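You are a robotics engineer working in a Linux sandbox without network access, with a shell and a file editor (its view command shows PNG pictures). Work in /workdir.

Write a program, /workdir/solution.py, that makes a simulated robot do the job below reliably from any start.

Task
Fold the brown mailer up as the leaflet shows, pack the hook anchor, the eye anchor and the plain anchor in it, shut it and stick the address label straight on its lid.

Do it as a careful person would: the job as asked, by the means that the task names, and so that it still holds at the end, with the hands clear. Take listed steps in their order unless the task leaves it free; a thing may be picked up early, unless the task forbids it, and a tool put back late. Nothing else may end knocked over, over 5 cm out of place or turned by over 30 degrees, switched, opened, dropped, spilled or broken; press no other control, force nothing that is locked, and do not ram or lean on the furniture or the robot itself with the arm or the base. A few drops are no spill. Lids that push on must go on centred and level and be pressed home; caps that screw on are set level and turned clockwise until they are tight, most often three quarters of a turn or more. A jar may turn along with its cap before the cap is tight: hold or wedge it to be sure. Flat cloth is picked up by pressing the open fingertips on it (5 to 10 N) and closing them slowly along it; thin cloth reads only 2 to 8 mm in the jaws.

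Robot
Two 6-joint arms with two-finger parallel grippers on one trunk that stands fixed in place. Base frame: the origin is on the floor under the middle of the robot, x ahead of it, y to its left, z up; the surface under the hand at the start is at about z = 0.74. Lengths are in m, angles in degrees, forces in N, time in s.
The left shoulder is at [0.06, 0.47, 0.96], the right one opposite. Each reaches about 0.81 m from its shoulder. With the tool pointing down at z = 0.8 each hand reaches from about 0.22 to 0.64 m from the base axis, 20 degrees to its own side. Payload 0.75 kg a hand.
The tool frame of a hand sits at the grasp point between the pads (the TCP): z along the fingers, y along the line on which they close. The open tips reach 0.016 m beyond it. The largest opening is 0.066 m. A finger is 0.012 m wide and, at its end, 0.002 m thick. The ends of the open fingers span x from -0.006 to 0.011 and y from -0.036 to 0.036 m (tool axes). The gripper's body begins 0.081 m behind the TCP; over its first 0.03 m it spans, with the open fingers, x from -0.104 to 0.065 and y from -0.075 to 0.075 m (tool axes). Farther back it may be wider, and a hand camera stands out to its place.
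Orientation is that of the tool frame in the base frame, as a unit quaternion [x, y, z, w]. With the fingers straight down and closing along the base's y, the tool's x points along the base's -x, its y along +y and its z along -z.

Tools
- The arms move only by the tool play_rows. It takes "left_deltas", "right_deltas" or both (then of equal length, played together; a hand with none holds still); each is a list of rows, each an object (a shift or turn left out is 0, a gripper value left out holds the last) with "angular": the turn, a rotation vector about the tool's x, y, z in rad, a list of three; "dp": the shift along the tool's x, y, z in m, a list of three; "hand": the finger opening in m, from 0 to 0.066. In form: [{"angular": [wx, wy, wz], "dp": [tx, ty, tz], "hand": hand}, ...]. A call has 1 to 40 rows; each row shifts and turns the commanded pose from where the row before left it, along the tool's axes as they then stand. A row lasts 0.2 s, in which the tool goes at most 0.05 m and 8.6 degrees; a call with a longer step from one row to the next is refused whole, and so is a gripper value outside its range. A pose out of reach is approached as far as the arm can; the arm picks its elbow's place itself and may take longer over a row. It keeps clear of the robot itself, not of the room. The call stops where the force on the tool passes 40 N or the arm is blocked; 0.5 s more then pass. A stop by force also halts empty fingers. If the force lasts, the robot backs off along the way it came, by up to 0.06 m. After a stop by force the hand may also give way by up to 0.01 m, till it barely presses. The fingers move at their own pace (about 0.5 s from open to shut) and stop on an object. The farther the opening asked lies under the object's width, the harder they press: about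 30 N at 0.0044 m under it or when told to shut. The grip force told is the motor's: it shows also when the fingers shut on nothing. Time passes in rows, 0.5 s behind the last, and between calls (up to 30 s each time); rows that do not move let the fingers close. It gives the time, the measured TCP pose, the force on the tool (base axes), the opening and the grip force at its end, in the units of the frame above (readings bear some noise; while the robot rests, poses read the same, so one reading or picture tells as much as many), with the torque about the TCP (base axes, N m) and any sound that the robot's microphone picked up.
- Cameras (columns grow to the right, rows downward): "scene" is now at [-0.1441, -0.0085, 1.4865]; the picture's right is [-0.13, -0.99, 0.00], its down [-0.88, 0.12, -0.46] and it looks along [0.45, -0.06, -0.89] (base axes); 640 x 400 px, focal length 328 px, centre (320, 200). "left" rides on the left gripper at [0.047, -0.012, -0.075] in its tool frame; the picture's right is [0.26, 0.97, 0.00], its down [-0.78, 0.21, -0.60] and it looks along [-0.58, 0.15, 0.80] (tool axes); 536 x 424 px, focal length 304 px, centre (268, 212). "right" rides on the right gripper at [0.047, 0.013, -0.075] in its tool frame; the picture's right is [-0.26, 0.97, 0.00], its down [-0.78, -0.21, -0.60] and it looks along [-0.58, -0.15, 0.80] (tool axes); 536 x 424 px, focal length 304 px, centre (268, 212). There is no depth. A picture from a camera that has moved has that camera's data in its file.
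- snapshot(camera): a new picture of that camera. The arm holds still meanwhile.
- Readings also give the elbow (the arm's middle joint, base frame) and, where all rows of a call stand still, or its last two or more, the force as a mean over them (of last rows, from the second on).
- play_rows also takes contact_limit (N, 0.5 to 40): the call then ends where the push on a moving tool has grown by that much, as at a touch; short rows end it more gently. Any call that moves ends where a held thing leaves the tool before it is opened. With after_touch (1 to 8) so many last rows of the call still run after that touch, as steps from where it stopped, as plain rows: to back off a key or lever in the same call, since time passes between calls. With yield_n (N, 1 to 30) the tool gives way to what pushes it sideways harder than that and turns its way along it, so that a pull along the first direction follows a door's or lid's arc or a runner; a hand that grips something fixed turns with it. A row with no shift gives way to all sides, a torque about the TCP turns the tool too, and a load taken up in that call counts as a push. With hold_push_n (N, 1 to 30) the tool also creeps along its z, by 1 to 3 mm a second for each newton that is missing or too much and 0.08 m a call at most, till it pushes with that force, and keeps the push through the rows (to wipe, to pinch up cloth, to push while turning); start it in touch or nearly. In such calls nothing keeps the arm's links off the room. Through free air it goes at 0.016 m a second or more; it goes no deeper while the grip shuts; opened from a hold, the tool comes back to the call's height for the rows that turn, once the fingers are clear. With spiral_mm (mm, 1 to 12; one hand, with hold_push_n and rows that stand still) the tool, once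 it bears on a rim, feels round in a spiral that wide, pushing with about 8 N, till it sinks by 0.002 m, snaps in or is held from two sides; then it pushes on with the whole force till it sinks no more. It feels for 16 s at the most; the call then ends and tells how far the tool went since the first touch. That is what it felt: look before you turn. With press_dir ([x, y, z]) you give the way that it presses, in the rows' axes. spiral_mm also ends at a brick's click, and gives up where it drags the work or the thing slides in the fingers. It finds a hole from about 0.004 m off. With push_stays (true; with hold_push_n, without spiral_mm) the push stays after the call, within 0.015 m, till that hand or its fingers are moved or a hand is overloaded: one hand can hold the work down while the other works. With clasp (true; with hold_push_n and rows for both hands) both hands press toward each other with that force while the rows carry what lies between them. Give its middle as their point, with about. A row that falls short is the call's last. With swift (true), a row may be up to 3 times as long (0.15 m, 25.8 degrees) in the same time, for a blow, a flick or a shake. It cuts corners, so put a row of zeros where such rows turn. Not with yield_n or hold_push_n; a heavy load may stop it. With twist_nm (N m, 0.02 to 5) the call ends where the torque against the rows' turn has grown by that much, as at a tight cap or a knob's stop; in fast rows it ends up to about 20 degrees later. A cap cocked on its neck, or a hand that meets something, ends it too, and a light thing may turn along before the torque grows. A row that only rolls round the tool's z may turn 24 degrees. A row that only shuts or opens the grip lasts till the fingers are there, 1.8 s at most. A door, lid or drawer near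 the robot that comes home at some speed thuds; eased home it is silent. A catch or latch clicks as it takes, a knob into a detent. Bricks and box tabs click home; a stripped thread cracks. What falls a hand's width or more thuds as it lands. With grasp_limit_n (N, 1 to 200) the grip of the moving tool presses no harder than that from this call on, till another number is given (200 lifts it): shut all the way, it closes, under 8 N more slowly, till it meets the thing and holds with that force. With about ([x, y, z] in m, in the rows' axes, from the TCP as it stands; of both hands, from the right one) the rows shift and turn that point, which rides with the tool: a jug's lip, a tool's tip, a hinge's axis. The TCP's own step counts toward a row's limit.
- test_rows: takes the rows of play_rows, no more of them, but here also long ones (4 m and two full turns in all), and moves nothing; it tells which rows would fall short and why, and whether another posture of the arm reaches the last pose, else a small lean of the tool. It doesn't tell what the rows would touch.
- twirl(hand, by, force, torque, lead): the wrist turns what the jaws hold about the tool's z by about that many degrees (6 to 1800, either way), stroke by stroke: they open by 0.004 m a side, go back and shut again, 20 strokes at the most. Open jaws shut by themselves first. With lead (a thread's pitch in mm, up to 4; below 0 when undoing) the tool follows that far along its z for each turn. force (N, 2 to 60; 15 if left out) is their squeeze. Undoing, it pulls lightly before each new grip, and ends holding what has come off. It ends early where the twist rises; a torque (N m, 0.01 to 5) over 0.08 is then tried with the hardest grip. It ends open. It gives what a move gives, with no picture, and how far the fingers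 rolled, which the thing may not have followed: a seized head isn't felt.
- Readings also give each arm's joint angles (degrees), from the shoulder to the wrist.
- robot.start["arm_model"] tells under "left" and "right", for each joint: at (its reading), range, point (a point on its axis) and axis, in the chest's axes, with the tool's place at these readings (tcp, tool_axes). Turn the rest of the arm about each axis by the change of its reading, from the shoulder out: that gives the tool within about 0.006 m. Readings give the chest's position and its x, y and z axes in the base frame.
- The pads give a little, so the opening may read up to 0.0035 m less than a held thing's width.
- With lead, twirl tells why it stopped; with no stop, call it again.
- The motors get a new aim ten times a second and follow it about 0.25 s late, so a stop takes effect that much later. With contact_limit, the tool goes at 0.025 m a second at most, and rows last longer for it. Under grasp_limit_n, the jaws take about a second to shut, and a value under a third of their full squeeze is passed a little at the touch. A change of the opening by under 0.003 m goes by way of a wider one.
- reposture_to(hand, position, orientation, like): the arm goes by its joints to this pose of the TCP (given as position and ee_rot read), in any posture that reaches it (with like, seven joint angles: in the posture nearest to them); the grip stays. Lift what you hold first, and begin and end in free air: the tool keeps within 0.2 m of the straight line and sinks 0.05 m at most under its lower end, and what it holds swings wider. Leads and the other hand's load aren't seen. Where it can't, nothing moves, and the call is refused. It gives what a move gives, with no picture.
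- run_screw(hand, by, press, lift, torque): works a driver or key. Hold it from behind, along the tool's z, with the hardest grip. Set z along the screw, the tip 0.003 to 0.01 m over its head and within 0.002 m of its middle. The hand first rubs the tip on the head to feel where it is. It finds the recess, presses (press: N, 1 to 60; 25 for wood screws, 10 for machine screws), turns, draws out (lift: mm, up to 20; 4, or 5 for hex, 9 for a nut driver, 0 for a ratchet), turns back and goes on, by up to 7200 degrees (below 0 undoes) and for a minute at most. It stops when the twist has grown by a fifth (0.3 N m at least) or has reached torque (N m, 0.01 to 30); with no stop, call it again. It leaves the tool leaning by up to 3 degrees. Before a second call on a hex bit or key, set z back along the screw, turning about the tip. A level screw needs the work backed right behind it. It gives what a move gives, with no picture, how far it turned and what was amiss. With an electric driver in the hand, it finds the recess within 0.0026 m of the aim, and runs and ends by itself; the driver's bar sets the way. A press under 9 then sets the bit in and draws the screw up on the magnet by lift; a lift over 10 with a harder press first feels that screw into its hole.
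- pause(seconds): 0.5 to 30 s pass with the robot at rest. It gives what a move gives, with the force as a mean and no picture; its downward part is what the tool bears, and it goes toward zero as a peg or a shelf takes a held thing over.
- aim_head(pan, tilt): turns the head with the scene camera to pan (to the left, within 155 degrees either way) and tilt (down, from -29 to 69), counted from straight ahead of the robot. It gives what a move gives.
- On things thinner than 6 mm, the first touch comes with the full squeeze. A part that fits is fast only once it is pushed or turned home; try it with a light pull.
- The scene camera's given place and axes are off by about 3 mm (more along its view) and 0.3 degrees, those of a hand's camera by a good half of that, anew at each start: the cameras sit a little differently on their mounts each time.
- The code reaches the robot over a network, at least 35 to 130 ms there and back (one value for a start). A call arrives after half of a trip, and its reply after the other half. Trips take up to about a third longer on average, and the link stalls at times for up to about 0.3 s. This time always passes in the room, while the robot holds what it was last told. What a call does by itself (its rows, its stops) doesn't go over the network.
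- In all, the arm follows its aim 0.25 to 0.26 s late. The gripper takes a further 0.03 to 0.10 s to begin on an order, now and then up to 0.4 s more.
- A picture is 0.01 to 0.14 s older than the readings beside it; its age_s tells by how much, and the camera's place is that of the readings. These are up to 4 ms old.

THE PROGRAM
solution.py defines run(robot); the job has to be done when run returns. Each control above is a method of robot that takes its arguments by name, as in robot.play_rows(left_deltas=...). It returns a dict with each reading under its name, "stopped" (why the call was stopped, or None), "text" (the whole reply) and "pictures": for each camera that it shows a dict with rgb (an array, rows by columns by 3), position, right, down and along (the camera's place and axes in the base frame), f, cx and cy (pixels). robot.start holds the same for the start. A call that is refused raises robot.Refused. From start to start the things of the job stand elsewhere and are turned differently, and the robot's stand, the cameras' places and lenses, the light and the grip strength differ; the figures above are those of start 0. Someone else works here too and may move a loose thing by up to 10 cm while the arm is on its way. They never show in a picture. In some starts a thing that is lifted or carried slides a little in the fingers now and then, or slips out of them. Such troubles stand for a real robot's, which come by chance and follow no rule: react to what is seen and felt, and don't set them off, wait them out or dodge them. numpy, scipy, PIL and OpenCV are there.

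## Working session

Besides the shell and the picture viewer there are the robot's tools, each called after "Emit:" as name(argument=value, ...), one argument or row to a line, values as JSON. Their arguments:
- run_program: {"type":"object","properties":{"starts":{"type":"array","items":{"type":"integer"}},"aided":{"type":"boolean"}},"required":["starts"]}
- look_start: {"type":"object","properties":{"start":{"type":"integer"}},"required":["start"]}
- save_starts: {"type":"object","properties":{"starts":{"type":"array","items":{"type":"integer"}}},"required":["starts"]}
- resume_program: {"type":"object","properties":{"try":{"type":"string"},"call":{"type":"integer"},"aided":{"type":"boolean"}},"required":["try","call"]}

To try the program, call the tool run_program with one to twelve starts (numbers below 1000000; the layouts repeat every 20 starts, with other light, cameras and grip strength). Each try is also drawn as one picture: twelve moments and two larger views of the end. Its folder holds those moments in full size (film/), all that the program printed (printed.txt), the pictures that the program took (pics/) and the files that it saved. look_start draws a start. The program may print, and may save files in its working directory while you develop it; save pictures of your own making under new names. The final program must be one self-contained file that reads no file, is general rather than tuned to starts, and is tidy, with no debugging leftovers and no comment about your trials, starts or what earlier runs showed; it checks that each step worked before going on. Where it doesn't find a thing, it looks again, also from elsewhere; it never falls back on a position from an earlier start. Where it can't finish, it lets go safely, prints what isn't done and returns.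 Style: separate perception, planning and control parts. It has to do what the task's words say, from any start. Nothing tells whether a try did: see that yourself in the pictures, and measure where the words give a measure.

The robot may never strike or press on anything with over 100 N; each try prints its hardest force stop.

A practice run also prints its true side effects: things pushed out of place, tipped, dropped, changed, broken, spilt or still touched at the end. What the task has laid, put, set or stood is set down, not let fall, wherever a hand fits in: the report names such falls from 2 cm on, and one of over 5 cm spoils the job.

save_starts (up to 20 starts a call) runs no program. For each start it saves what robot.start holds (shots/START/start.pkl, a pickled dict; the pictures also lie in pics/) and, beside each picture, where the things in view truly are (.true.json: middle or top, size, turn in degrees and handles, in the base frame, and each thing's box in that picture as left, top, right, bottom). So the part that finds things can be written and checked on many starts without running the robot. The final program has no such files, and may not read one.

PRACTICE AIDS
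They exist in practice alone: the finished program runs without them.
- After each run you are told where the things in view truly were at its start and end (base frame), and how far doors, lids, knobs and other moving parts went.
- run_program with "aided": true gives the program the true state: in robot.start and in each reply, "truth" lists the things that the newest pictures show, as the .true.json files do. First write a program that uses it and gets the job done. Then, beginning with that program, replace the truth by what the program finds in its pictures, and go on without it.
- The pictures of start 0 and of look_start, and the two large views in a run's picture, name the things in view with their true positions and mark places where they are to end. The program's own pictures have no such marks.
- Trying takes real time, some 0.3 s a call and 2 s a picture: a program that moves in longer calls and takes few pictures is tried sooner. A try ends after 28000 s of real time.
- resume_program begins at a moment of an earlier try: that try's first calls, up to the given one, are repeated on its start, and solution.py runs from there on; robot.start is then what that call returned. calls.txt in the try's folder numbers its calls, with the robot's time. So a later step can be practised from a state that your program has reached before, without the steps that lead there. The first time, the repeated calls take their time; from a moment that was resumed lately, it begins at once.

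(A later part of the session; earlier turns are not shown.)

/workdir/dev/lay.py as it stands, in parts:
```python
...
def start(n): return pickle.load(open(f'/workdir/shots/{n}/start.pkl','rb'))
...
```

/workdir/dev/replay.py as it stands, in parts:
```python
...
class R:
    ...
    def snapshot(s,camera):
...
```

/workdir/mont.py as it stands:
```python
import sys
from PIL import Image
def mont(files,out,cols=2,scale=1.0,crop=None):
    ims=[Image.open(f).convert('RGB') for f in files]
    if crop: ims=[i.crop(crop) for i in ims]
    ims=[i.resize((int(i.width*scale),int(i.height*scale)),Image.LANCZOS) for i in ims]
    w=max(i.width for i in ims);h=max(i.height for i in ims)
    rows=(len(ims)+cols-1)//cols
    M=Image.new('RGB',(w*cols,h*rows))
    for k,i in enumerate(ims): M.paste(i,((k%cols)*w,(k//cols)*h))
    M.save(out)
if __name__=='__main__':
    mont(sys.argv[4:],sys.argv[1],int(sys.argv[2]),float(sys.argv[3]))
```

```bash
cd /workdir; cat src/z_dev.py | cut -c1-220; cat mk.sh; cat /tmp/ed1.py
```

```text
# ---------------------------------------------------------------- development harness
import pickle, glob, sys, time, traceback
np.set_printoptions(precision=1,suppress=True,linewidth=200)
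SH={'front wall':('F','front'),'back wall':('B','back'),'lid':('Lid','lid'),'tuck flap':('T','flap'),'left front ear':('lfe',('ear',-1,1)),'right front ear':('rfe',('ear',-1,-1)),'left back ear':('lbe',('ear',1,1)),'righ
VERBOSE=()
_update=Arm.update
def update(self,reading):
    _update(self,reading); self.felt=vec(*reading[self.name+'_ft_force'])
Arm.update=update
class Spy:
    def __init__(s,robot,n=0):
        s.r=robot; s.start=robot.start; s.n=n; s.Refused=robot.Refused; s.T={}; s.seen=set(); s.note(robot.start); s.last=robot.start
    def note(s,r):
        if 'truth' in r:
            s.seen={t['name'] for t in r['truth']}
            for t in r['truth']: s.T[t['name']]=t
    def __getattr__(s,k):
        f=getattr(s.r,k)
        def g(**a):
            try: r=f(**a)
            except s.Refused as e: print('  !! refused',k,str(e)[:300]); raise
            s.n+=1; s.note(r); s.pic=r['pictures'][a['camera']] if k=='snapshot' else None; s.last=r if 'clock' in r else s.last
            x=[l for l in r['text'].split('\n') if any(w in l for w in('short','sound','click','thud','heard'))]
            if k!='snapshot' and 'job' in LAST:
                o=f'{s.n} {k} t={s.last["clock"]:.0f}'
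                for side in HAND:
                    arm=copy(LAST['job'].arms.arm[side]); arm.update(s.last); c=inverse(side,arm.command@Pose(TIP,np.eye(3)),arm.q); fr=LAST['job'].arms.frame
                    o+=f"\n   {arm.name[0]} {fr.inv(arm.pose.p)} e{fr.R.T@(arm.pose.p-arm.goal.p)} F{fr.R.T@arm.felt} w{arm.width:.1f} q{arm.q.round()} c-q{None if c is None else c-arm.q} b{arm.bias}"
                o+='\n   '+truths(s,NAMES)+''.join(f" | {k_[:5]} {np.round(1000*vec(*t['centre']))} {t.get('yaw')} {t.get('tilt') or ''}" for k_,t in s.T.items() if k_ in s.seen and k_ in('brown mailer','orange sample tr
                open('trace.txt','a').write(o+'\n')
            if VERBOSE and k!='snapshot':
                print('     >',s.n,k,[l[:200] for l in r['text'].split('\n') if not re.match(r'(left|right)_|chest|head|clock',l)])
                for side in VERBOSE:
                    arm=LAST['job'].arms.arm[side]; arm.update(r); c=postures(side,arm.command@Pose(TIP,np.eye(3)))[np.sign(arm.q[4])]
                    print('       q',arm.q,'cmd-q',wrap(c-arm.q),'bias',arm.bias,'off',arm.offsets,'j3',r[arm.name+'_joint angles'][2])
            if r['stopped'] or x: print('  !!',s.n,(r['stopped'] or '')[:130],[l[:150] for l in x if l not in (r['stopped'] or '')])
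            return r
        return g
    def box(s):
        t=s.T['brown mailer']; return on_table(1000*t['centre'][0],1000*t['centre'][1],t['yaw']+90)
CLASSES={c.__name__:c for c in (Arm,Arms,Eyes,Hands,Belief,Job,Pose,Block)}
def pack(x):
    if isinstance(x,(Pose,Block)): return {'@nt':type(x).__name__,'v':[pack(v) for v in x]}
    if isinstance(x,dict): return {k:pack(v) for k,v in x.items()}
    if isinstance(x,list): return [pack(v) for v in x]
    if isinstance(x,(Arm,Belief)): return {'@ob':type(x).__name__,'v':pack(x.__dict__)}
    return x
def unpack(x):
    if isinstance(x,dict) and '@nt' in x: return CLASSES[x['@nt']](*map(unpack,x['v']))
    if isinstance(x,dict) and '@ob' in x: o=object.__new__(CLASSES[x['@ob']]); o.__dict__=unpack(x['v']); return o
    if isinstance(x,dict): return {k:unpack(v) for k,v in x.items()}
    if isinstance(x,list): return [unpack(v) for v in x]
    return x
def plain(o): return pack({k:v for k,v in o.__dict__.items() if not isinstance(v,(Spy,Arms,Eyes,Hands,Belief))})
def save(job,index):
    s=job.arms.robot
    pickle.dump(dict(arms=plain(job.arms),eyes=plain(job.eyes),job=plain(job),belief=pack(job.belief.__dict__),T=s.T,index=index),open(f'st{s.n}.pkl','wb'))
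def load(robot,run_,n):
    d=pickle.load(open(glob.glob(f'/workdir/runs/{run_}*/st{n}.pkl')[0],'rb')); job=Job(Spy(robot,n)); job.arms.robot.T={**d['T'],**job.arms.robot.T}
    for k,o in (('arms',job.arms),('eyes',job.eyes),('job',job),('belief',job.belief)): o.__dict__.update(unpack(d[k]))
    return job,d['index']
def report(B,s,before=None):
    o=''
    if 'brown mailer' in s.seen:
        t=s.box(); e=t.inv@B.place; o+=f' err({e.p[0]:.1f},{e.p[1]:.1f},{e.p[2]:.1f},{e.yaw:.1f}) at({t.p[0]:.0f},{t.p[1]:.0f},{wrap(t.yaw):.0f})'
        if s.T['brown mailer']['tilt']: o+=f" TILT{s.T['brown mailer']['tilt']}"
    for k,(v,key) in SH.items():
        if 'brown mailer '+k in s.seen:
            t=s.T['brown mailer '+k]['now']; b=B.angles[key]
            if abs(t-b)>4 or (before is not None and before[key]>4.5) or (key=='back' and t>1 and before is not None and LAST.get('B')!=round(t) and not LAST.update(B=round(t))): o+=f" {v}{b:.0f}/{t:.0f}"+('?' if B.doubt
        elif B.doubts[key]>=5 or (before is not None and before[key]>4.5): o+=f" {v}{B.angles[key]:.0f}"+('?' if B.doubts[key]>5 else '')
    return o
def squeeze(p): return {**p,'rgb':cv2.imencode('.png',np.asarray(p['rgb']))[1]}
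LAST={}
_track=track
def track(*a,**k):
    LAST['fit']=f=_track(*a,**k); return f
def logged(name):
    f=getattr(Belief,name)
    def g(self,view,*a):
        s=LAST['spy']; before=dict(self.doubts); state=pack(dict(self.__dict__)); t=time.process_time(); LAST['depth']=LAST.get('depth',0)+1
        state=pickle.loads(pickle.dumps(state))
        try: ok=f(self,view,*a)
        finally: LAST['depth']-=1
        if not LAST['depth']:
            fit=LAST['fit']; who='search' if name=='search' else CAMERAS[a[0]]
            pickle.dump(dict(pic=squeeze(s.pic),belief=state,args=pack(list(a)),T=s.T,seen=s.seen,kind=name,gap=LAST['job'].arms.arm[a[0]].width if name=='see' and a[0] else 0),open(f'v{s.n}.pkl','wb'))
            print(f"{s.n} {who} {'ok' if ok else 'NO'} {fit.score:.2f}/{fit.pieces}"+report(self,s,before)+(f' {time.process_time()-t:.0f}s' if name=='search' else ''))
        return ok
    setattr(Belief,name,g)
logged('see'); logged('search')
_play=Hands.play
def truths(s,keys):
    o=''
    for k,(v,key) in SH.items():
        if key in keys and 'brown mailer '+k in s.T: o+=f" {v}={s.T['brown mailer '+k]['now']:.0f}"+('' if 'brown mailer '+k in s.seen else '~')
    return o
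SPLIT={}
def play(self,part,*plans,**k):
    caller=sys._getframe(1); key=(caller.f_code.co_name,part,len(getattr(plans[0],part)))
    if key in SPLIT and not k.pop('piece',0):
        cuts=[0,*SPLIT[key],key[2]]
        for a,b in zip(cuts,cuts[1:]): play(self,part,*[p._replace(**{part:getattr(p,part)[a:b]}) for p in plans],**k)
        return
    try: _play(self,part,*plans,**k)
    finally:
        if part in LOGPARTS:
            A=self.arms; fr=sys._getframe(1); names=[]
            while fr and fr.f_code.co_name not in('attempt','counted'): names.append(f'{fr.f_code.co_name}:{fr.f_lineno}'); fr=fr.f_back
            o=f'{A.robot.n}   {part} {names[-1] if names else ""}'
            for p in plans:
                side=p.side; x=A.at(side).p; e=x-A.goal(side).p; F=A.frame.R.T@A.arm[side].felt
                o+=f" {HAND[side][0]}({x[0]:.0f},{x[1]:.0f},{x[2]:.0f}) e({e[0]:.1f},{e[1]:.1f},{e[2]:.1f}) F({F[0]:.0f},{F[1]:.0f},{F[2]:.0f}) w{A.arm[side].width:.1f}"
            if 'shut_lid' in o and part=='hover': o+=truths(A.robot,['lid','flap','front','back']); print(o)
            if part=='work':
                o+=truths(A.robot,[n for n,d in self.eyes.belief.doubts.items() if d==UNKNOWN]+['flap','front']*('shut_lid' in o))
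                if 'brown mailer' in A.robot.seen:
                    e=A.frame.inv@A.robot.box(); t=A.robot.T['brown mailer']['tilt']
                    if t or SPLIT: o+=f' box({e.p[0]:.0f},{e.p[1]:.0f},{e.yaw:.0f}) tilt{t}'
            if part=='work' or max(np.linalg.norm(A.at(p.side).p-A.goal(p.side).p) for p in plans)>(4 if part=='near' else 12): print(o)
Hands.play=play; LOGPARTS=('work','near','hover','leave')
_resync=Arm.resync
def resync(self):
    if sys._getframe(1).f_code.co_name=='home_in': e=self.goal.inv@self.pose; print(f'  ~~ {LAST["spy"].n} {self.name} off',e.p,np.degrees(rotvec(e.R)))
    _resync(self)
Arm.resync=resync
def spy_on(name,truth):
    f=globals()[name]
    def g(view,*a,**k):
        r=f(view,*a,**k); s=LAST['spy']; score,pose=r if name=='find_anchor' else (0,r)
        if name!='find_feeder' or a:
            pickle.dump(dict(pic=squeeze(s.pic),pose=pack(view.pose),args=pack([tuple(x)[:1] if isinstance(x,Anchor) else x for x in a]),T=s.T,kind=name),open(f'f{s.n}.pkl','wb'))
        t=truth(s,a); o=''
        if pose is not None and t is not None: e=t.inv@pose; o=f'err({e.p[0]:.1f},{e.p[1]:.1f},{e.p[2]:.1f},{e.yaw:.1f})'
        if name!='find_feeder' or a or pose is None or (t is not None and np.linalg.norm(e.p)>8): print(f'{s.n} {name} {score:.2f}',None if pose is None else pose.p.round(),o)
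        return r
    globals()[name]=g
def t_anchor(s,a):
    if a[0].name+' anchor' not in s.seen: return None
    t=s.T[a[0].name+' anchor']; d=vec(cos(t['yaw']),sin(t['yaw']),0); return Pose(1000*vec(*t['centre'])+(GRIP-a[0].length/2)*d,turn(Z,t['yaw']))
def t_label(s,a,old=False):
    if 'address label' not in s.seen and not old: return None
    t=s.T['address label']; return Pose(1000*vec(*t['centre']),turn(Z,t['yaw']+90))
spy_on('find_anchor',t_anchor); spy_on('find_feeder',t_label); spy_on('find_label',t_label)
_inside=Job.lies_inside
def lies_inside(self,anchor):
    r=_inside(self,anchor); s=self.arms.robot; t=s.T.get(anchor.name+' anchor')
    if t and 'brown mailer' in s.T:
        p=s.box().inv(1000*vec(*t['centre'])); true=(np.abs(p[:2])<(60,90)).all(); print('   inside',r,true,p.round(),round(wrap(t['yaw']-s.box().yaw)))
    return r
Job.lies_inside=lies_inside
_onlid=Job.label_on_lid
def label_on_lid(self):
    r=_onlid(self); s=self.arms.robot
    if 'address label' in s.T: e=s.box().inv@t_label(s,None,True); print('   on lid',r and (r.p.round(),round(r.yaw,1)),'true',e.p.round(),round(e.yaw,1),s.T['address label'])
    return r
Job.label_on_lid=label_on_lid
def peek(s,what):
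    if 'truth' not in s.start: return
    s.snapshot(camera='scene'); print(f'{s.n}   peek {what}'+truths(s,['front','back','lid',('ear',1,-1),('ear',-1,-1)]))
_lock=Job.lock_side
def lock_side(self,side,roll):
    _lock(self,side,roll); print('   clicks',self.arms.clicks)
Job.lock_side=lock_side
def run(robot):
    job,first=load(robot,*RESUME) if RESUME else (Job(Spy(robot)),0)
    LAST['job']=job; s=LAST['spy']=job.arms.robot; steps_=job.steps(); summary=[]
    for index in range(first,len(steps_)):
        name,step=steps_[index]
        if UNTIL and UNTIL in name: break
        save(job,index); print(f'## {s.n} {name} t={s.last["clock"]:.0f}'); count=[0]
        def counted(): count[0]+=1; step()
        try: ok=job.attempt(name,counted)
        except Exception: traceback.print_exc(file=sys.stdout); ok=False
        if count[0]!=1 or not ok: summary.append(f'{name} x{count[0]}'+('' if ok else ' FAILED'))
        if not ok: break
    else: index+=1
    save(job,index)
    job.withdraw()
    print('\n'*3+' '*2200); print('END',s.n,f'step {index}/{len(steps_)} t={s.last["clock"]:.0f}',summary)
MISS=False
_tuck=Job.tuck_flap
def tuck_flap(self):
    global TUCK
    keep=TUCK
    if MISS and not LAST.get('tucked') and int(self.arms.robot.start['left_position'][0]*1e4+.5)%2: TUCK=85; print('   forced miss')
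    LAST['tucked']=True
    try: _tuck(self)
    finally: TUCK=keep
Job.tuck_flap=tuck_flap
#!/bin/bash
# usage: mk.sh "RESUME" "UNTIL"   |   mk.sh final
cd /workdir
cat src/a_geom.py src/b_percept.py src/b_things.py src/b_watch.py src/c_plan.py src/c_control.py src/d_hands.py src/e_job.py > solution.py
if [ "$1" != final ]; then cat src/z_dev.py >> solution.py; echo "RESUME=${1:-None}; UNTIL=${2:-None}; $3" >> solution.py; fi
python3 -m py_compile solution.py && wc -l solution.py
import re
def sub(f,a,b,n=1):
    p=f'/workdir/src/{f}.py'; s=open(p).read()
    assert s.count(a)==n,(f,a[:60],s.count(a))
    open(p,'w').write(s.replace(a,b))
def between(f,a,b,new):
    p=f'/workdir/src/{f}.py'; s=open(p).read()
    i=s.index(a); j=s.index(b,i) if b else len(s)
    open(p,'w').write(s[:i]+new+s[j:])
```

```bash
cd /workdir; d=$(ls -d runs/073_start504*); ls $d/pics | head -80 | tr '\n' ' '; python3 mont.py /tmp/m.png 3 1 $d/pics/185_scene.png $d/pics/197_right.png $d/pics/206_right.png $d/pics/211_right.png $d/pics/222_scene.png $d/pics/173_scene.png; sed -n 195,212p $d/calls.txt | cut -c1-250
```

```text
000_left.json 000_left.png 000_right.json 000_right.png 000_scene.json 000_scene.png 003_scene.json 003_scene.png 006_left.json 006_left.png 007_right.json 007_right.png 009_left.json 009_left.png 010_right.json 010_right.png 013_left.json 013_left.png 014_right.json 014_right.png 016_scene.json 016_scene.png 019_left.json 019_left.png 020_right.json 020_right.png 027_scene.json 027_scene.png 029_right.json 029_right.png 035_right.json 035_right.png 039_left.json 039_left.png 044_right.json 044_right.png 056_right.json 056_right.png 059_scene.json 059_scene.png 061_right.json 061_right.png 067_right.json 067_right.png 070_right.json 070_right.png 076_right.json 076_right.png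 082_left.json 082_left.png 087_right.json 087_right.png 102_right.json 102_right.png 107_scene.json 107_scene.png 111_left.json 111_left.png 112_right.json 112_right.png 120_scene.json 120_scene.png 123_right.json 123_right.png 129_right.json 129_right.png 132_left.json 132_left.png 139_right.json 139_right.png 146_right.json 146_right.png 153_right.json 153_right.png 161_scene.json 161_scene.png 164_left.json 164_left.png 165_right.json 165_right.png 195 511.9 s play_rows
196 513.1 s play_rows
197 514.8 s play_rows
198 516.0 s play_rows
199 517.4 s play_rows
200 519.1 s play_rows
201 520.7 s play_rows
202 523.9 s reposture_to
203 530.1 s play_rows
204 530.9 s reposture_to
205 531.0 s snapshot
206 535.9 s reposture_to
207 542.1 s play_rows
208 542.2 s snapshot
209 542.4 s snapshot
210 543.8 s play_rows
211 544.6 s play_rows
212 548.6 s play_rows
```

View /tmp/m.png

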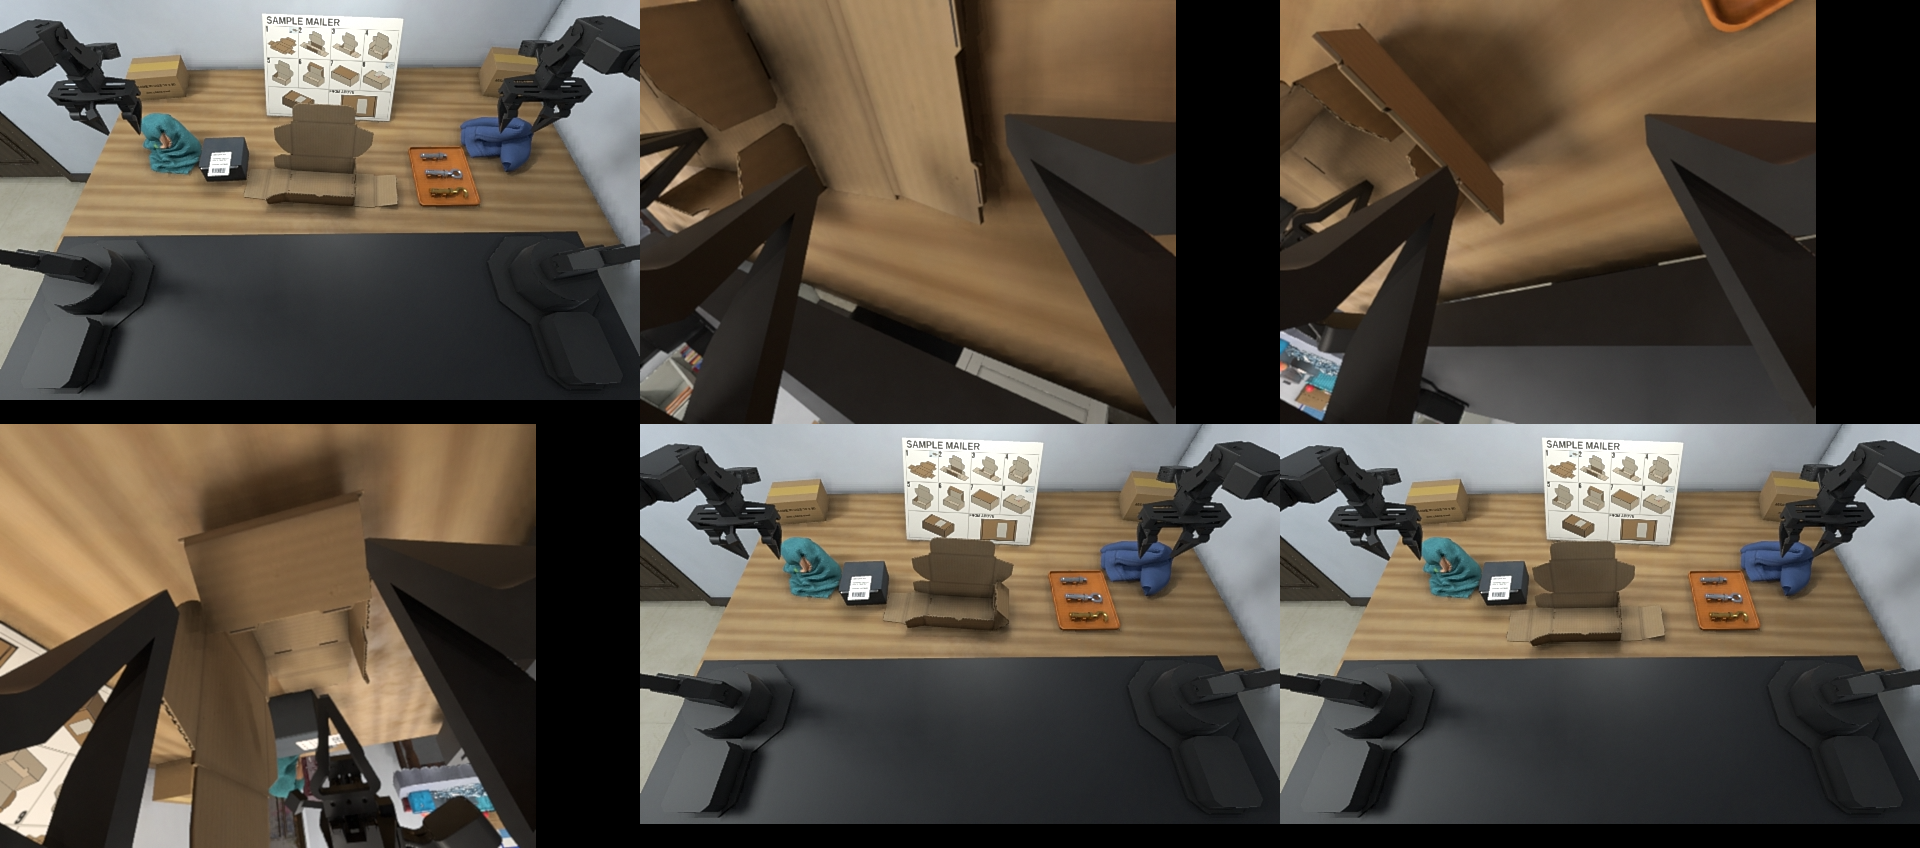

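```bash
cd /workdir; d=$(ls -d runs/073_start504*); ls $d | grep -v '^v' ; grep -n snapshot $d/calls.txt | awk '{print $1,$2}' | tr '\n' ';'; echo; ls $d/pics | grep png | tr '\n' ' '; sed -n 220,260p $d/calls.txt | cut -c1-150
```

```text
calls.txt
film
film.png
pics
printed.txt
solution.py
3:3 4.5;5:5 11.1;6:6 11.4;8:8 15.5;9:9 15.8;11:11 19.6;12:12 19.9;14:14 22.9;16:16 28.7;17:17 28.9;22:22 39.8;24:24 43.6;29:29 57.4;32:32 63.2;36:36 67.9;44:44 96.0;46:46 99.6;48:48 103.7;53:53 117.5;55:55 119.4;60:60 133.1;65:65 143.4;69:69 148.0;81:81 197.3;85:85 205.1;88:88 220.6;89:89 220.8;96:96 241.2;98:98 254.5;103:103 268.8;106:106 274.2;112:112 283.5;118:118 306.8;124:124 330.6;131:131 345.0;134:134 357.1;135:135 357.3;142:142 378.0;145:145 390.5;146:146 390.7;153:153 410.9;156:156 418.3;164:164 438.9;172:172 459.6;177:177 478.2;187:187 495.0;190:190 505.0;191:191 505.2;205:205 531.0;208:208 542.2;209:209 542.4;218:218 562.5;220:220 570.6;230:230 595.8;238:238 611.0;240:240 619.1;250:250 645.2;
000_left.png 000_right.png 000_scene.png 003_scene.png 006_left.png 007_right.png 009_left.png 010_right.png 013_left.png 014_right.png 016_scene.png 019_left.png 020_right.png 027_scene.png 029_right.png 035_right.png 039_left.png 044_right.png 056_right.png 059_scene.png 061_right.png 067_right.png 070_right.png 076_right.png 082_left.png 087_right.png 102_right.png 107_scene.png 111_left.png 112_right.png 120_scene.png 123_right.png 129_right.png 132_left.png 139_right.png 146_right.png 153_right.png 161_scene.png 164_left.png 165_right.png 173_scene.png 176_left.png 177_right.png 185_scene.png 188_left.png 197_right.png 206_right.png 211_right.png 222_scene.png 225_left.png 226_right.png 241_scene.png 244_left.png 245_right.png 255_scene.png 257_left.png 268_right.png 276_scene.png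 278_left.png 289_right.png 220 570.6 s snapshot
221 571.9 s play_rows
222 573.7 s play_rows
223 577.3 s reposture_to
224 578.7 s play_rows
225 587.4 s play_rows
226 589.0 s play_rows
227 590.6 s play_rows
228 594.1 s reposture_to
229 595.7 s play_rows
230 595.8 s snapshot
231 597.2 s play_rows
232 598.4 s play_rows
233 600.3 s play_rows
234 601.7 s play_rows
235 602.9 s play_rows
236 604.5 s play_rows
237 611.0 s play_rows
238 611.0 s snapshot
239 619.0 s play_rows
240 619.1 s snapshot
241 621.0 s play_rows
242 622.8 s play_rows
243 626.6 s reposture_to
244 628.0 s play_rows
245 636.7 s play_rows
246 638.3 s play_rows
247 639.9 s play_rows
248 643.5 s reposture_to
249 645.1 s play_rows
250 645.2 s snapshot
251 646.5 s play_rows
252 648.0 s play_rows
253 649.6 s play_rows
254 651.0 s play_rows
255 652.2 s play_rows
256 654.0 s play_rows
257 660.0 s play_rows
```

```bash
cd /workdir; cat src/c_control.py
```

```text
# ======================================================================================
# Control
# ======================================================================================

JOINT_LAG = vec(0.40, 0.60, 0.58, 0.25, 0.2, 0.4)       # degrees lost to friction
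JOINT_LEAD = vec(0, -0.8, -0.45, 0, 0, 0)               # degrees that make up for the usual sag


class Arm:
    """What is known of one arm; makes the rows that bring it to true poses."""

    def __init__(self, side, reading):
        self.side, self.name = side, HAND[side]
        self.offsets = np.zeros(6)      # true joint angles less the read ones
        self.bias = JOINT_LEAD          # commanded joint angles less the read ones, at rest
        self.update(reading)
        self.gap = min(self.width, OPEN)
        self.resync()
        self.unsure = False             # whether its command is only guessed

    def update(self, reading):
        name = self.name
        self.read = Pose(1000 * vec(*reading[name + '_position']),
                         Rotation.from_quat(reading[name + '_ee_rot']).as_matrix())
        self.width = 1000 * reading[name + '_width']
        q = np.delete(reading[name + '_joint angles'], 2)
        J = jacobian(self.side, q) * np.pi / 180
        self.q = q + np.linalg.pinv(J) @ (self.read(TIP) - forward(self.side, q).p)

    def aim(self, q):
        """The command under which the joints come to rest at these readings."""
        return forward(self.side, q + self.bias) @ Pose(-TIP, np.eye(3))

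    def resync(self):
        """After a stop, the arm has sagged from the pose that it took as its command."""
        self.command = self.aim(self.q)
        self.goal, self.q_goal = self.pose, self.q
        self.slack, self.force, self.unsure = np.zeros(6), np.zeros(3), True

    def is_off(self, shift, spin):
        """Whether the hand rests more than so many mm or degrees from its goal."""
        error = self.goal.inv @ self.pose
        return np.linalg.norm(error.p) > shift or np.degrees(np.linalg.norm(rotvec(error.R))) > spin

    def calibrate(self, offsets):
        self.offsets = offsets
        self.goal = forward(self.side, self.q_goal + offsets)

    @property
    def pose(self):
        return forward(self.side, self.q + self.offsets)

    def row_to(self, goal, gap, force):
        q = inverse(self.side, goal, self.q_goal)
        if not allowed(q):
            raise Failed(f'a pose is out of the {self.name} arm\'s reach')
        q = q - self.offsets
        self.slack = np.clip(self.slack + (q - self.q_goal) / 0.08, -1, 1)
        if force.any() and np.allclose(q, self.q_goal):
            self.slack *= 0.3
        command = self.aim(q + JOINT_LAG * self.slack + give(self.side, q, force))
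        step = self.command.inv @ command
        shift, spin = at_most(step.p, 49), at_most(rotvec(step.R), np.radians(8.5))
        self.command = self.command @ Pose(shift, from_rotvec(spin))
        self.goal, self.q_goal, self.gap, self.force = goal, q, gap, force
        return {'dp': (shift / 1000).tolist(), 'angular': spin.tolist(),
                'hand': float(np.clip(gap / 1000, 0, 0.066))}

    def learn(self):
        """Leads the joints by what they still lack, and takes up their friction that way."""
        if not self.force.any():
            lack = self.q_goal - self.q
            self.bias = np.clip(self.bias + 0.7 * np.clip(lack, -2, 2), -4, 4)
            self.slack = np.where(np.abs(lack) > 0.2 * JOINT_LAG, np.sign(lack), self.slack)


class Arms:
    """Moves the hands along way points given in a frame of choice."""

    SPEED, TURN_RATE, FORCE_RATE, MOST_ROWS = 35.0, 6.5, 6.0, 40
    LEAST_GAP_CHANGE = 3.2

    def __init__(self, robot):
        self.robot = robot
        self.arm = {side: Arm(side, robot.start) for side in HAND}
        self.frame = WORLD
        self.clicks = 0

    def at(self, side):
        """Where the fingertips are, by the readings."""
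        return self.frame.inv @ self.arm[side].pose

    def goal(self, side):
        return self.frame.inv @ self.arm[side].goal

    def take(self, reply):
        for arm in self.arm.values():
            arm.update(reply)
        self.clicks += reply['text'].count('click')
        return reply

    def wait(self, seconds):
        self.take(self.robot.pause(seconds=seconds))

    def spelled_out(self, side, ways, count):
        """`count` way points with nothing left out, in the base frame."""
        arm, frame = self.arm[side], self.frame
        path = [Way(*arm.goal, arm.gap, None, arm.force)]
        for way in (list(ways) + [Way()] * count)[:count]:
            last = path[-1]
            path.append(Way(last.p if way.p is None else frame(way.p),
                            last.R if way.R is None else frame.R @ way.R,
                            last.gap if way.gap is None else way.gap, way.speed or self.SPEED,
                            last.force if way.force is None else frame.R @ way.force))
        return path[1:]

    def rows(self, legs):
        """The rows that bring each hand to its next way point, all in the same time."""
        starts, count = {}, 1
        for side, way in legs.items():
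            arm = self.arm[side]
            spin = rotvec(arm.goal.R.T @ way.R)
            starts[side] = arm.goal, spin, arm.gap, arm.force
            count = max(count, np.linalg.norm(way.p - arm.goal.p) / way.speed,
                        np.degrees(np.linalg.norm(spin)) / self.TURN_RATE,
                        np.linalg.norm(way.force - arm.force) / self.FORCE_RATE)
        rows = []
        for share in steps(0, 1, 1 / (count - 1e-6)):
            rows.append({})
            for side, (pose, spin, gap, force) in starts.items():
                way = legs[side]
                goal = Pose(pose.p + share * (way.p - pose.p), pose.R @ from_rotvec(share * spin))
                jumps = max(abs(way.gap - gap) // self.LEAST_GAP_CHANGE, 1)
                rows[-1][side] = self.arm[side].row_to(
                    goal, gap + round(share * jumps) / jumps * (way.gap - gap),
                    force + share * (way.force - force))
        return rows

    def send(self, legs, **options):
        """Plays the legs. Gives None, or why they were stopped and in which leg.

        A row that falls short ends a call; the rows after it follow in the next."""
        before = {side: copy(arm) for side, arm in self.arm.items()}
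        try:
            rows = [(index, row) for index, leg in enumerate(legs) for row in self.rows(leg)]
        except Failed:
            self.arm = before
            raise
        while rows:
            batch = rows[:self.MOST_ROWS]
            deltas = {HAND[side] + '_deltas': [row[side] for _, row in batch] for side in legs[0]}
            reply = self.take(self.robot.play_rows(**deltas, **options))
            if reply['stopped']:
                number = re.search(r'row (\d+)', reply['stopped'])
                index, row = batch[min(int(number[1]) if number else 1, len(batch)) - 1]
                for side, arm in self.arm.items():
                    arm.resync()
                    arm.gap = 1000 * row[side]['hand'] if side in row else arm.gap
                return reply['stopped'], index
            short = re.search(r'as far as the arm can: row (\d+)', reply['text'])
            for side in legs[0]:
                self.arm[side].unsure |= bool(short)
            rows = rows[int(short[1]) if short else len(batch):]
        return None

    def home_in(self, ways):
        """Brings hands in free air to their way points, where they have fallen short of them.

        A hand that does not get there is blocked: its next row takes back what was added."""
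        def astray():
            return {side: way._replace(speed=12) for side, way in ways.items()
                    if self.arm[side].is_off(12, 4)}

        added = dict.fromkeys(ways, WORLD)
        for _ in range(2):
            legs = astray()
            for side in legs:
                told = added[side] @ self.arm[side].command
                self.arm[side].resync()
                added[side] = told @ self.arm[side].command.inv
            if legs and self.send([legs]):
                return False
        blocked = astray()
        for side in ways:
            if side in blocked:
                self.arm[side].command = added[side] @ self.arm[side].command
            else:
                self.arm[side].learn()
        return not blocked

    def play(self, paths, learn=False, carrying=False, **options):
        """Plays way points for one or both hands together. Tells whether all were played.

        Card that slides out from between the fingers stops a call; that is played on."""
        count = max(map(len, paths.values()))
        pressing = [side for side, arm in self.arm.items() if arm.force.any()]
        full = {side: self.spelled_out(side, paths.get(side, ()), count)
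                for side in {*paths, *pressing}}
        sides, first = list(paths), 0
        for _ in range(8):
            stop = self.send([{side: full[side][i] for side in sides} for i in range(first, count)],
                             **options)
            if stop is None:
                return not learn or self.home_in({side: full[side][-1] for side in paths})
            if carrying or 'left the tool' not in stop[0]:
                break
            sides, first = list(full), first + stop[1]
        return False

    def move(self, side, *ways, **options):
        return self.play({side: ways}, **options)

    def reposture(self, side, q):
        """Goes by the joints to these true joint angles."""
        arm = self.arm[side]
        tcp = forward(side, q - arm.offsets) @ Pose(-TIP, np.eye(3))
        self.take(self.robot.reposture_to(
            hand=arm.name, position=(tcp.p / 1000).tolist(),
            orientation=Rotation.from_matrix(tcp.R).as_quat().tolist(),
            like=np.insert(q - arm.offsets, 2, 0).tolist()))
        arm.bias = JOINT_LEAD
        arm.resync()
        arm.command, arm.unsure = tcp, False

    def turn_over(self, side, q):
        """Goes to these joint angles at once, or in two swings if one would be too wide."""
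        try:
            self.reposture(side, q)
        except self.robot.Refused:
            halfway = (self.arm[side].q + q) / 2
            halfway[4] = np.copysign(max(abs(halfway[4]), 15), halfway[4])
            self.reposture(side, halfway)
            self.reposture(side, q)

    def can_go(self, side, *poses, wrist=None):
        """Whether a hand can go straight through poses, ending with this bend of the wrist."""
        arm = self.arm[side]
        q = follow(side, arm.q_goal + arm.offsets,
                   [arm.goal] + [self.frame @ pose for pose in poses])
        return q is not None and wrist in (None, np.sign(q[4]))
```

```bash
cd /workdir; d=$(ls -d runs/073_start504*); sed -n 164,178p $d/calls.txt; cat > solution.py <<'E'
def run(robot):
    for k,v in robot.start.items():
        if k.startswith(('right_','left_p','stopped')): print(k,v)
    print(robot.start.get('text','')[:400])
    T={}
    for c in ('scene','left','right'):
        for t in robot.snapshot(camera=c).get('truth',[]): T[t['name']]=t
    for k,t in T.items():
        if 'mailer' in k: print(k,{a:t[a] for a in t if a in('now','centre','yaw','tilt')})
E
```

```text
164 438.9 s snapshot
165 440.2 s play_rows
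166 448.9 s play_rows
167 450.7 s play_rows
168 452.9 s play_rows
169 454.1 s play_rows
170 457.9 s reposture_to
171 459.5 s play_rows
172 459.6 s snapshot
173 461.6 s play_rows
174 470.3 s play_rows
175 475.4 s play_rows
176 478.1 s play_rows
177 478.2 s snapshot
178 479.3 s play_rows
```

Emit:
resume_program(
  try="073_start504",
  call=174,
  aided=true,
)

```text
start 504: the program ran to its end; ended at 471 s after 3 calls; force stops 0; side effects: parcel is still touched; parcel right side is still touched; parcel right inner is still touched; picture: runs/074_start504/film.png
truly, at the start (base frame, m): brown mailer middle [0.264, -0.036, 0.741], turned -83.0 degrees; hook anchor middle [0.346, -0.369, 0.755], turned -90.0 degrees; brown mailer inside top [0.268, -0.036, 0.743], turned -83.0 degrees; eye anchor middle [0.411, -0.369, 0.755], turned -90.0 degrees; plain anchor middle [0.477, -0.35, 0.756], turned -90.0 degrees; address label middle [0.406, 0.279, 0.815], turned -88.0 degrees; brown mailer back wall middle [0.349, -0.025, 0.741], turned to -0.0 degrees (shut 90.0, open 0.0); brown mailer left outer wall middle [0.248, 0.09, 0.741], turned to -0.0 degrees (shut 90.0, open 0.0); brown mailer left back ear middle [0.332, 0.093, 0.741], turned to 0.0 degrees (shut 90.0, open 0.0); brown mailer left wall top middle [0.244, 0.122, 0.741], turned to 0.0 degrees (shut 90.0, open 0.0); brown mailer lid middle [0.432, -0.015, 0.741], turned to -0.0 degrees (shut 90.0, open 0.0); brown mailer right outer wall middle [0.28, -0.163, 0.741], turned to -0.0 degrees (shut 90.0, open 0.0); brown mailer right back ear middle [0.363, -0.144, 0.741], turned to 0.0 degrees (shut 90.0, open 0.0); brown mailer left lid wing middle [0.419, 0.093, 0.741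], turned to 0.0 degrees (shut 90.0, open 0.0); orange sample tray middle [0.41, -0.365, 0.748], turned -90.0 degrees; brown mailer left inner wall middle [0.24, 0.154, 0.741], turned to 0.0 degrees (shut 90.0, open 0.0)
truly, at the end (base frame, m): brown mailer middle [0.374, -0.002, 0.742], turned -95.0 degrees; hook anchor middle [0.346, -0.369, 0.755], turned -90.0 degrees; brown mailer inside top [0.378, -0.002, 0.743], turned -95.0 degrees; eye anchor middle [0.411, -0.369, 0.755], turned -90.0 degrees; plain anchor middle [0.477, -0.35, 0.756], turned -90.0 degrees; address label middle [0.406, 0.279, 0.815], turned -88.0 degrees; brown mailer right front ear middle [0.333, -0.094, 0.771], turned to 89.5 degrees (shut 90.0, open 0.0); brown mailer right inner wall middle [0.366, -0.093, 0.774], turned to 109.6 degrees (shut 90.0, open 0.0); brown mailer right outer wall middle [0.366, -0.1, 0.771], turned to 89.9 degrees (shut 90.0, open 0.0); brown mailer right wall top middle [0.366, -0.096, 0.801], turned to 70.5 degrees (shut 90.0, open 0.0); brown mailer front wall middle [0.316, 0.003, 0.771], turned to 86.6 degrees (shut 90.0, open 0.0); brown mailer left outer wall middle [0.386, 0.125, 0.742], turned to 0.4 degrees (shut 90.0, open 0.0); brown mailer left front ear middle [0.321, 0.122, 0.769], turned to -14.5 degrees (shut 90.0, open 0.0); brown mailer back wall middle [0.432, -0.007, 0.771], turned to 86.6 degrees (shut 90.0, open 0.0); brown mailer left wall top middle [0.388, 0.157, 0.742], turned to 0.3 degrees (shut 90.0, open 0.0); brown mailer lid middle [0.436, -0.007, 0.855], turned to 1.2 degrees (shut 90.0, open 0.0)
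truly, parts that move: brown mailer back wall turns from 90 (shut) to 0 (open) degrees: -0 at the start, -0.1 to 90.4 on the way, 86.6 at the end; brown mailer left outer wall turns from 90 (shut) to 0 (open) degrees: -0 at the start, -3 to 0.5 on the way, 0.4 at the end; brown mailer left back ear turns from 90 (shut) to 0 (open) degrees: 0 at the start, -23.2 to 1 on the way, -8.6 at the end; brown mailer left wall top turns from 90 (shut) to 0 (open) degrees: 0 at the start, -0.1 to 0.7 on the way, 0.3 at the end; brown mailer lid turns from 90 (shut) to 0 (open) degrees: -0 at the start, -0.3 to 1.7 on the way, 1.2 at the end; brown mailer right outer wall turns from 90 (shut) to 0 (open) degrees: -0 at the start, -0.2 to 89.9 on the way, 89.9 at the end; brown mailer right back ear turns from 90 (shut) to 0 (open) degrees: 0 at the start, -24.2 to 147.6 on the way, 89.5 at the end; brown mailer left lid wing turns from 90 (shut) to 0 (open) degrees: 0 at the start, 0 to 0.8 on the way, 0.7 at the end
stopped None
left_position [0.3519, 0.0423, 0.7567]
right_position [0.3488, -0.0925, 0.7806]
right_ee_rot [0.999, -0.003, 0.004, -0.032]
right_ft_force [-0.6, -0.7, -9.5]
right_mean force [-1.01, -0.71, -8.61]
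right_torque [-0.21, -0.14, -0.06]
right_width 0.0086
right_grip_force 31.6
right_joint angles [51.7, 36.8, 0.0, 91.1, 2.6, 48.9, -129.7]
right_elbow [0.1996, -0.2931, 1.1623]
clock: 470.8
left_position: [0.3519, 0.0423, 0.7567]
left_ee_rot: [0.976, -0.092, 0.009, 0.195]
left_ft_force: [0.8, -2.0, 18.9]
left_mean force: [0.53, -2.49, 17.69]
left_torque: [-0.06, 0.14, -0.02]
left_width: 0.0002
left_grip_force: 22.5
left_joint angles: [50.0, 40.9, 0.0, 92.6, 28.4, 32.8, -163.1]
left_elbow: [0.2147, 0.2846, 1.147]
right_position: [0.3488, -0.0925, 0.7806]
right_ee_rot: [0.
brown mailer {'centre': [0.374, -0.002, 0.742], 'yaw': -95.0, 'tilt': 0}
brown mailer inside {'yaw': -95.0}
brown mailer right inner wall {'centre': [0.366, -0.093, 0.774], 'now': 109.6}
brown mailer right outer wall {'centre': [0.366, -0.1, 0.771], 'now': 89.9}
brown mailer right wall top {'centre': [0.366, -0.096, 0.801], 'now': 70.5}
brown mailer right back ear {'centre': [0.399, -0.099, 0.771], 'now': 89.5}
brown mailer front wall {'centre': [0.316, 0.003, 0.771], 'now': 86.6}
brown mailer left outer wall {'centre': [0.386, 0.125, 0.742], 'now': 0.4}
brown mailer back wall {'centre': [0.432, -0.007, 0.771], 'now': 86.6}
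brown mailer right lid wing {'centre': [0.426, -0.115, 0.856], 'now': 1.4}
brown mailer left back ear {'centre': [0.446, 0.112, 0.769], 'now': -8.6}
brown mailer left wall top {'centre': [0.388, 0.157, 0.742], 'now': 0.3}
brown mailer right front ear {'centre': [0.333, -0.094, 0.771], 'now': 89.5}
brown mailer left front ear {'centre': [0.321, 0.122, 0.769], 'now': -14.5}
brown mailer lid {'centre': [0.436, -0.007, 0.855], 'now': 1.2}
```

Emit:
resume_program(
  try="073_start504",
  call=176,
  aided=true,
)

```text
start 504: the program ran to its end; ended at 479 s after 3 calls; force stops 0; side effects: none; picture: runs/075_start504/film.png
truly, at the start (base frame, m): brown mailer middle [0.264, -0.036, 0.741], turned -83.0 degrees; hook anchor middle [0.346, -0.369, 0.755], turned -90.0 degrees; brown mailer inside top [0.268, -0.036, 0.743], turned -83.0 degrees; eye anchor middle [0.411, -0.369, 0.755], turned -90.0 degrees; plain anchor middle [0.477, -0.35, 0.756], turned -90.0 degrees; address label middle [0.406, 0.279, 0.815], turned -88.0 degrees; brown mailer back wall middle [0.349, -0.025, 0.741], turned to -0.0 degrees (shut 90.0, open 0.0); brown mailer left outer wall middle [0.248, 0.09, 0.741], turned to -0.0 degrees (shut 90.0, open 0.0); brown mailer left back ear middle [0.332, 0.093, 0.741], turned to 0.0 degrees (shut 90.0, open 0.0); brown mailer left wall top middle [0.244, 0.122, 0.741], turned to 0.0 degrees (shut 90.0, open 0.0); brown mailer lid middle [0.432, -0.015, 0.741], turned to -0.0 degrees (shut 90.0, open 0.0); brown mailer right outer wall middle [0.28, -0.163, 0.741], turned to -0.0 degrees (shut 90.0, open 0.0); brown mailer right back ear middle [0.363, -0.144, 0.741], turned to 0.0 degrees (shut 90.0, open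 0.0); brown mailer left lid wing middle [0.419, 0.093, 0.741], turned to 0.0 degrees (shut 90.0, open 0.0); orange sample tray middle [0.41, -0.365, 0.748], turned -90.0 degrees; brown mailer left inner wall middle [0.24, 0.154, 0.741], turned to 0.0 degrees (shut 90.0, open 0.0)
truly, at the end (base frame, m): brown mailer middle [0.375, -0.002, 0.741], turned -95.0 degrees; hook anchor middle [0.346, -0.369, 0.755], turned -90.0 degrees; brown mailer inside top [0.379, -0.002, 0.743], turned -95.0 degrees; eye anchor middle [0.411, -0.369, 0.755], turned -90.0 degrees; plain anchor middle [0.477, -0.35, 0.756], turned -90.0 degrees; address label middle [0.406, 0.279, 0.815], turned -88.0 degrees; brown mailer lid middle [0.437, -0.008, 0.854], turned to 1.1 degrees (shut 90.0, open 0.0); brown mailer left lid wing middle [0.446, 0.1, 0.855], turned to 0.7 degrees (shut 90.0, open 0.0); brown mailer front wall middle [0.317, 0.003, 0.77], turned to 86.5 degrees (shut 90.0, open 0.0); brown mailer right lid wing middle [0.427, -0.115, 0.855], turned to 1.4 degrees (shut 90.0, open 0.0); brown mailer right wall top middle [0.363, -0.136, 0.79], turned to 49.4 degrees (shut 90.0, open 0.0); brown mailer left front ear middle [0.321, 0.122, 0.769], turned to -14.5 degrees (shut 90.0, open 0.0); brown mailer right inner wall middle [0.365, -0.108, 0.801], turned to 63.2 degrees (shut 90.0, open 0.0); brown mailer back wall middle [0.433, -0.007, 0.771], turned to 86.5 degrees (shut 90.0, open 0.0); brown mailer left back ear middle [0.447, 0.112, 0.769], turned to -8.6 degrees (shut 90.0, open 0.0); brown mailer tuck flap middle [0.44, -0.008, 0.934], turned to 0.3 degrees (shut 90.0, open 0.0)
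truly, parts that move: brown mailer back wall turns from 90 (shut) to 0 (open) degrees: -0 at the start, -0 to 86.6 on the way, 86.5 at the end; brown mailer left outer wall turns from 90 (shut) to 0 (open) degrees: -0 at the start, -0 to 0.4 on the way, 0.4 at the end; brown mailer left back ear turns from 90 (shut) to 0 (open) degrees: 0 at the start, -8.6 to 0 on the way, -8.6 at the end; brown mailer left wall top turns from 90 (shut) to 0 (open) degrees: 0 at the start, 0 to 0 on the way, 0 at the end; brown mailer lid turns from 90 (shut) to 0 (open) degrees: -0 at the start, -0 to 1.2 on the way, 1.1 at the end; brown mailer right outer wall turns from 90 (shut) to 0 (open) degrees: -0 at the start, -0 to 89.9 on the way, 51.2 at the end; brown mailer right back ear turns from 90 (shut) to 0 (open) degrees: 0 at the start, 0 to 89.5 on the way, 89.5 at the end; brown mailer left lid wing turns from 90 (shut) to 0 (open) degrees: 0 at the start, 0 to 0.7 on the way, 0.7 at the end
stopped None
left_position [0.3586, 0.0446, 0.8446]
right_position [0.3551, -0.1768, 0.8929]
right_ee_rot [-0.694, 0.701, 0.11, 0.121]
right_ft_force [5.5, 5.3, -2.2]
right_torque [0.03, 0.01, 0.09]
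right_width 0.0664
right_grip_force 0.1
right_joint angles [38.1, 11.3, 0.0, 111.0, 19.4, 46.8, -63.4]
right_elbow [0.1509, -0.3983, 1.2422]
clock: 478.6
left_position: [0.3586, 0.0446, 0.8446]
left_ee_rot: [0.977, -0.059, 0.004, 0.204]
left_ft_force: [0.5, 0.3, -4.6]
left_torque: [-0.08, -0.04, -0.04]
left_width: 0.0661
left_grip_force: 0.1
left_joint angles: [48.9, 30.8, 0.0, 91.4, 23.9, 42.8, -153.6]
left_elbow: [0.1961, 0.3174, 1.1888]
right_position: [0.3551, -0.1768, 0.8929]
right_ee_rot: [-0.694, 0.701, 0.11, 0.121]
right_ft_for
brown mailer {'centre': [0.375, -0.002, 0.741], 'yaw': -95.0, 'tilt': 0}
brown mailer inside {'yaw': -95.0}
brown mailer lid {'centre': [0.437, -0.008, 0.854], 'now': 1.1}
brown mailer front wall {'centre': [0.317, 0.003, 0.77], 'now': 86.5}
brown mailer right lid wing {'centre': [0.427, -0.115, 0.855], 'now': 1.4}
brown mailer right wall top {'centre': [0.363, -0.136, 0.79], 'now': 49.4}
brown mailer left front ear {'centre': [0.321, 0.122, 0.769], 'now': -14.5}
brown mailer right inner wall {'centre': [0.365, -0.108, 0.801], 'now': 63.2}
brown mailer back wall {'centre': [0.433, -0.007, 0.771], 'now': 86.5}
brown mailer left back ear {'centre': [0.447, 0.112, 0.769], 'now': -8.6}
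brown mailer tuck flap {'centre': [0.44, -0.008, 0.934], 'now': 0.3}
brown mailer left outer wall {'centre': [0.386, 0.125, 0.742], 'now': 0.4}
brown mailer left lid wing {'centre': [0.446, 0.1, 0.855], 'now': 0.7}
```

```bash
cd /workdir; d=$(ls -d runs/073_start504*); ls $d/film; tail -8 runs/074_start504/calls.txt; tail -8 runs/075_start504/calls.txt
```

```text
00_0s.png
01_35s.png
02_60s.png
03_100s.png
04_147s.png
05_199s.png
06_269s.png
07_345s.png
08_435s.png
09_562s.png
10_594s.png
11_660s.png
170 458.5 s reposture_to
171 460.2 s play_rows
172 460.2 s snapshot
173 462.2 s play_rows
174 470.8 s play_rows
175 470.9 s snapshot
176 471.0 s snapshot
177 471.3 s snapshot
172 459.6 s snapshot
173 461.6 s play_rows
174 470.8 s play_rows
175 475.9 s play_rows
176 478.6 s play_rows
177 478.7 s snapshot
178 478.8 s snapshot
179 478.9 s snapshot
```

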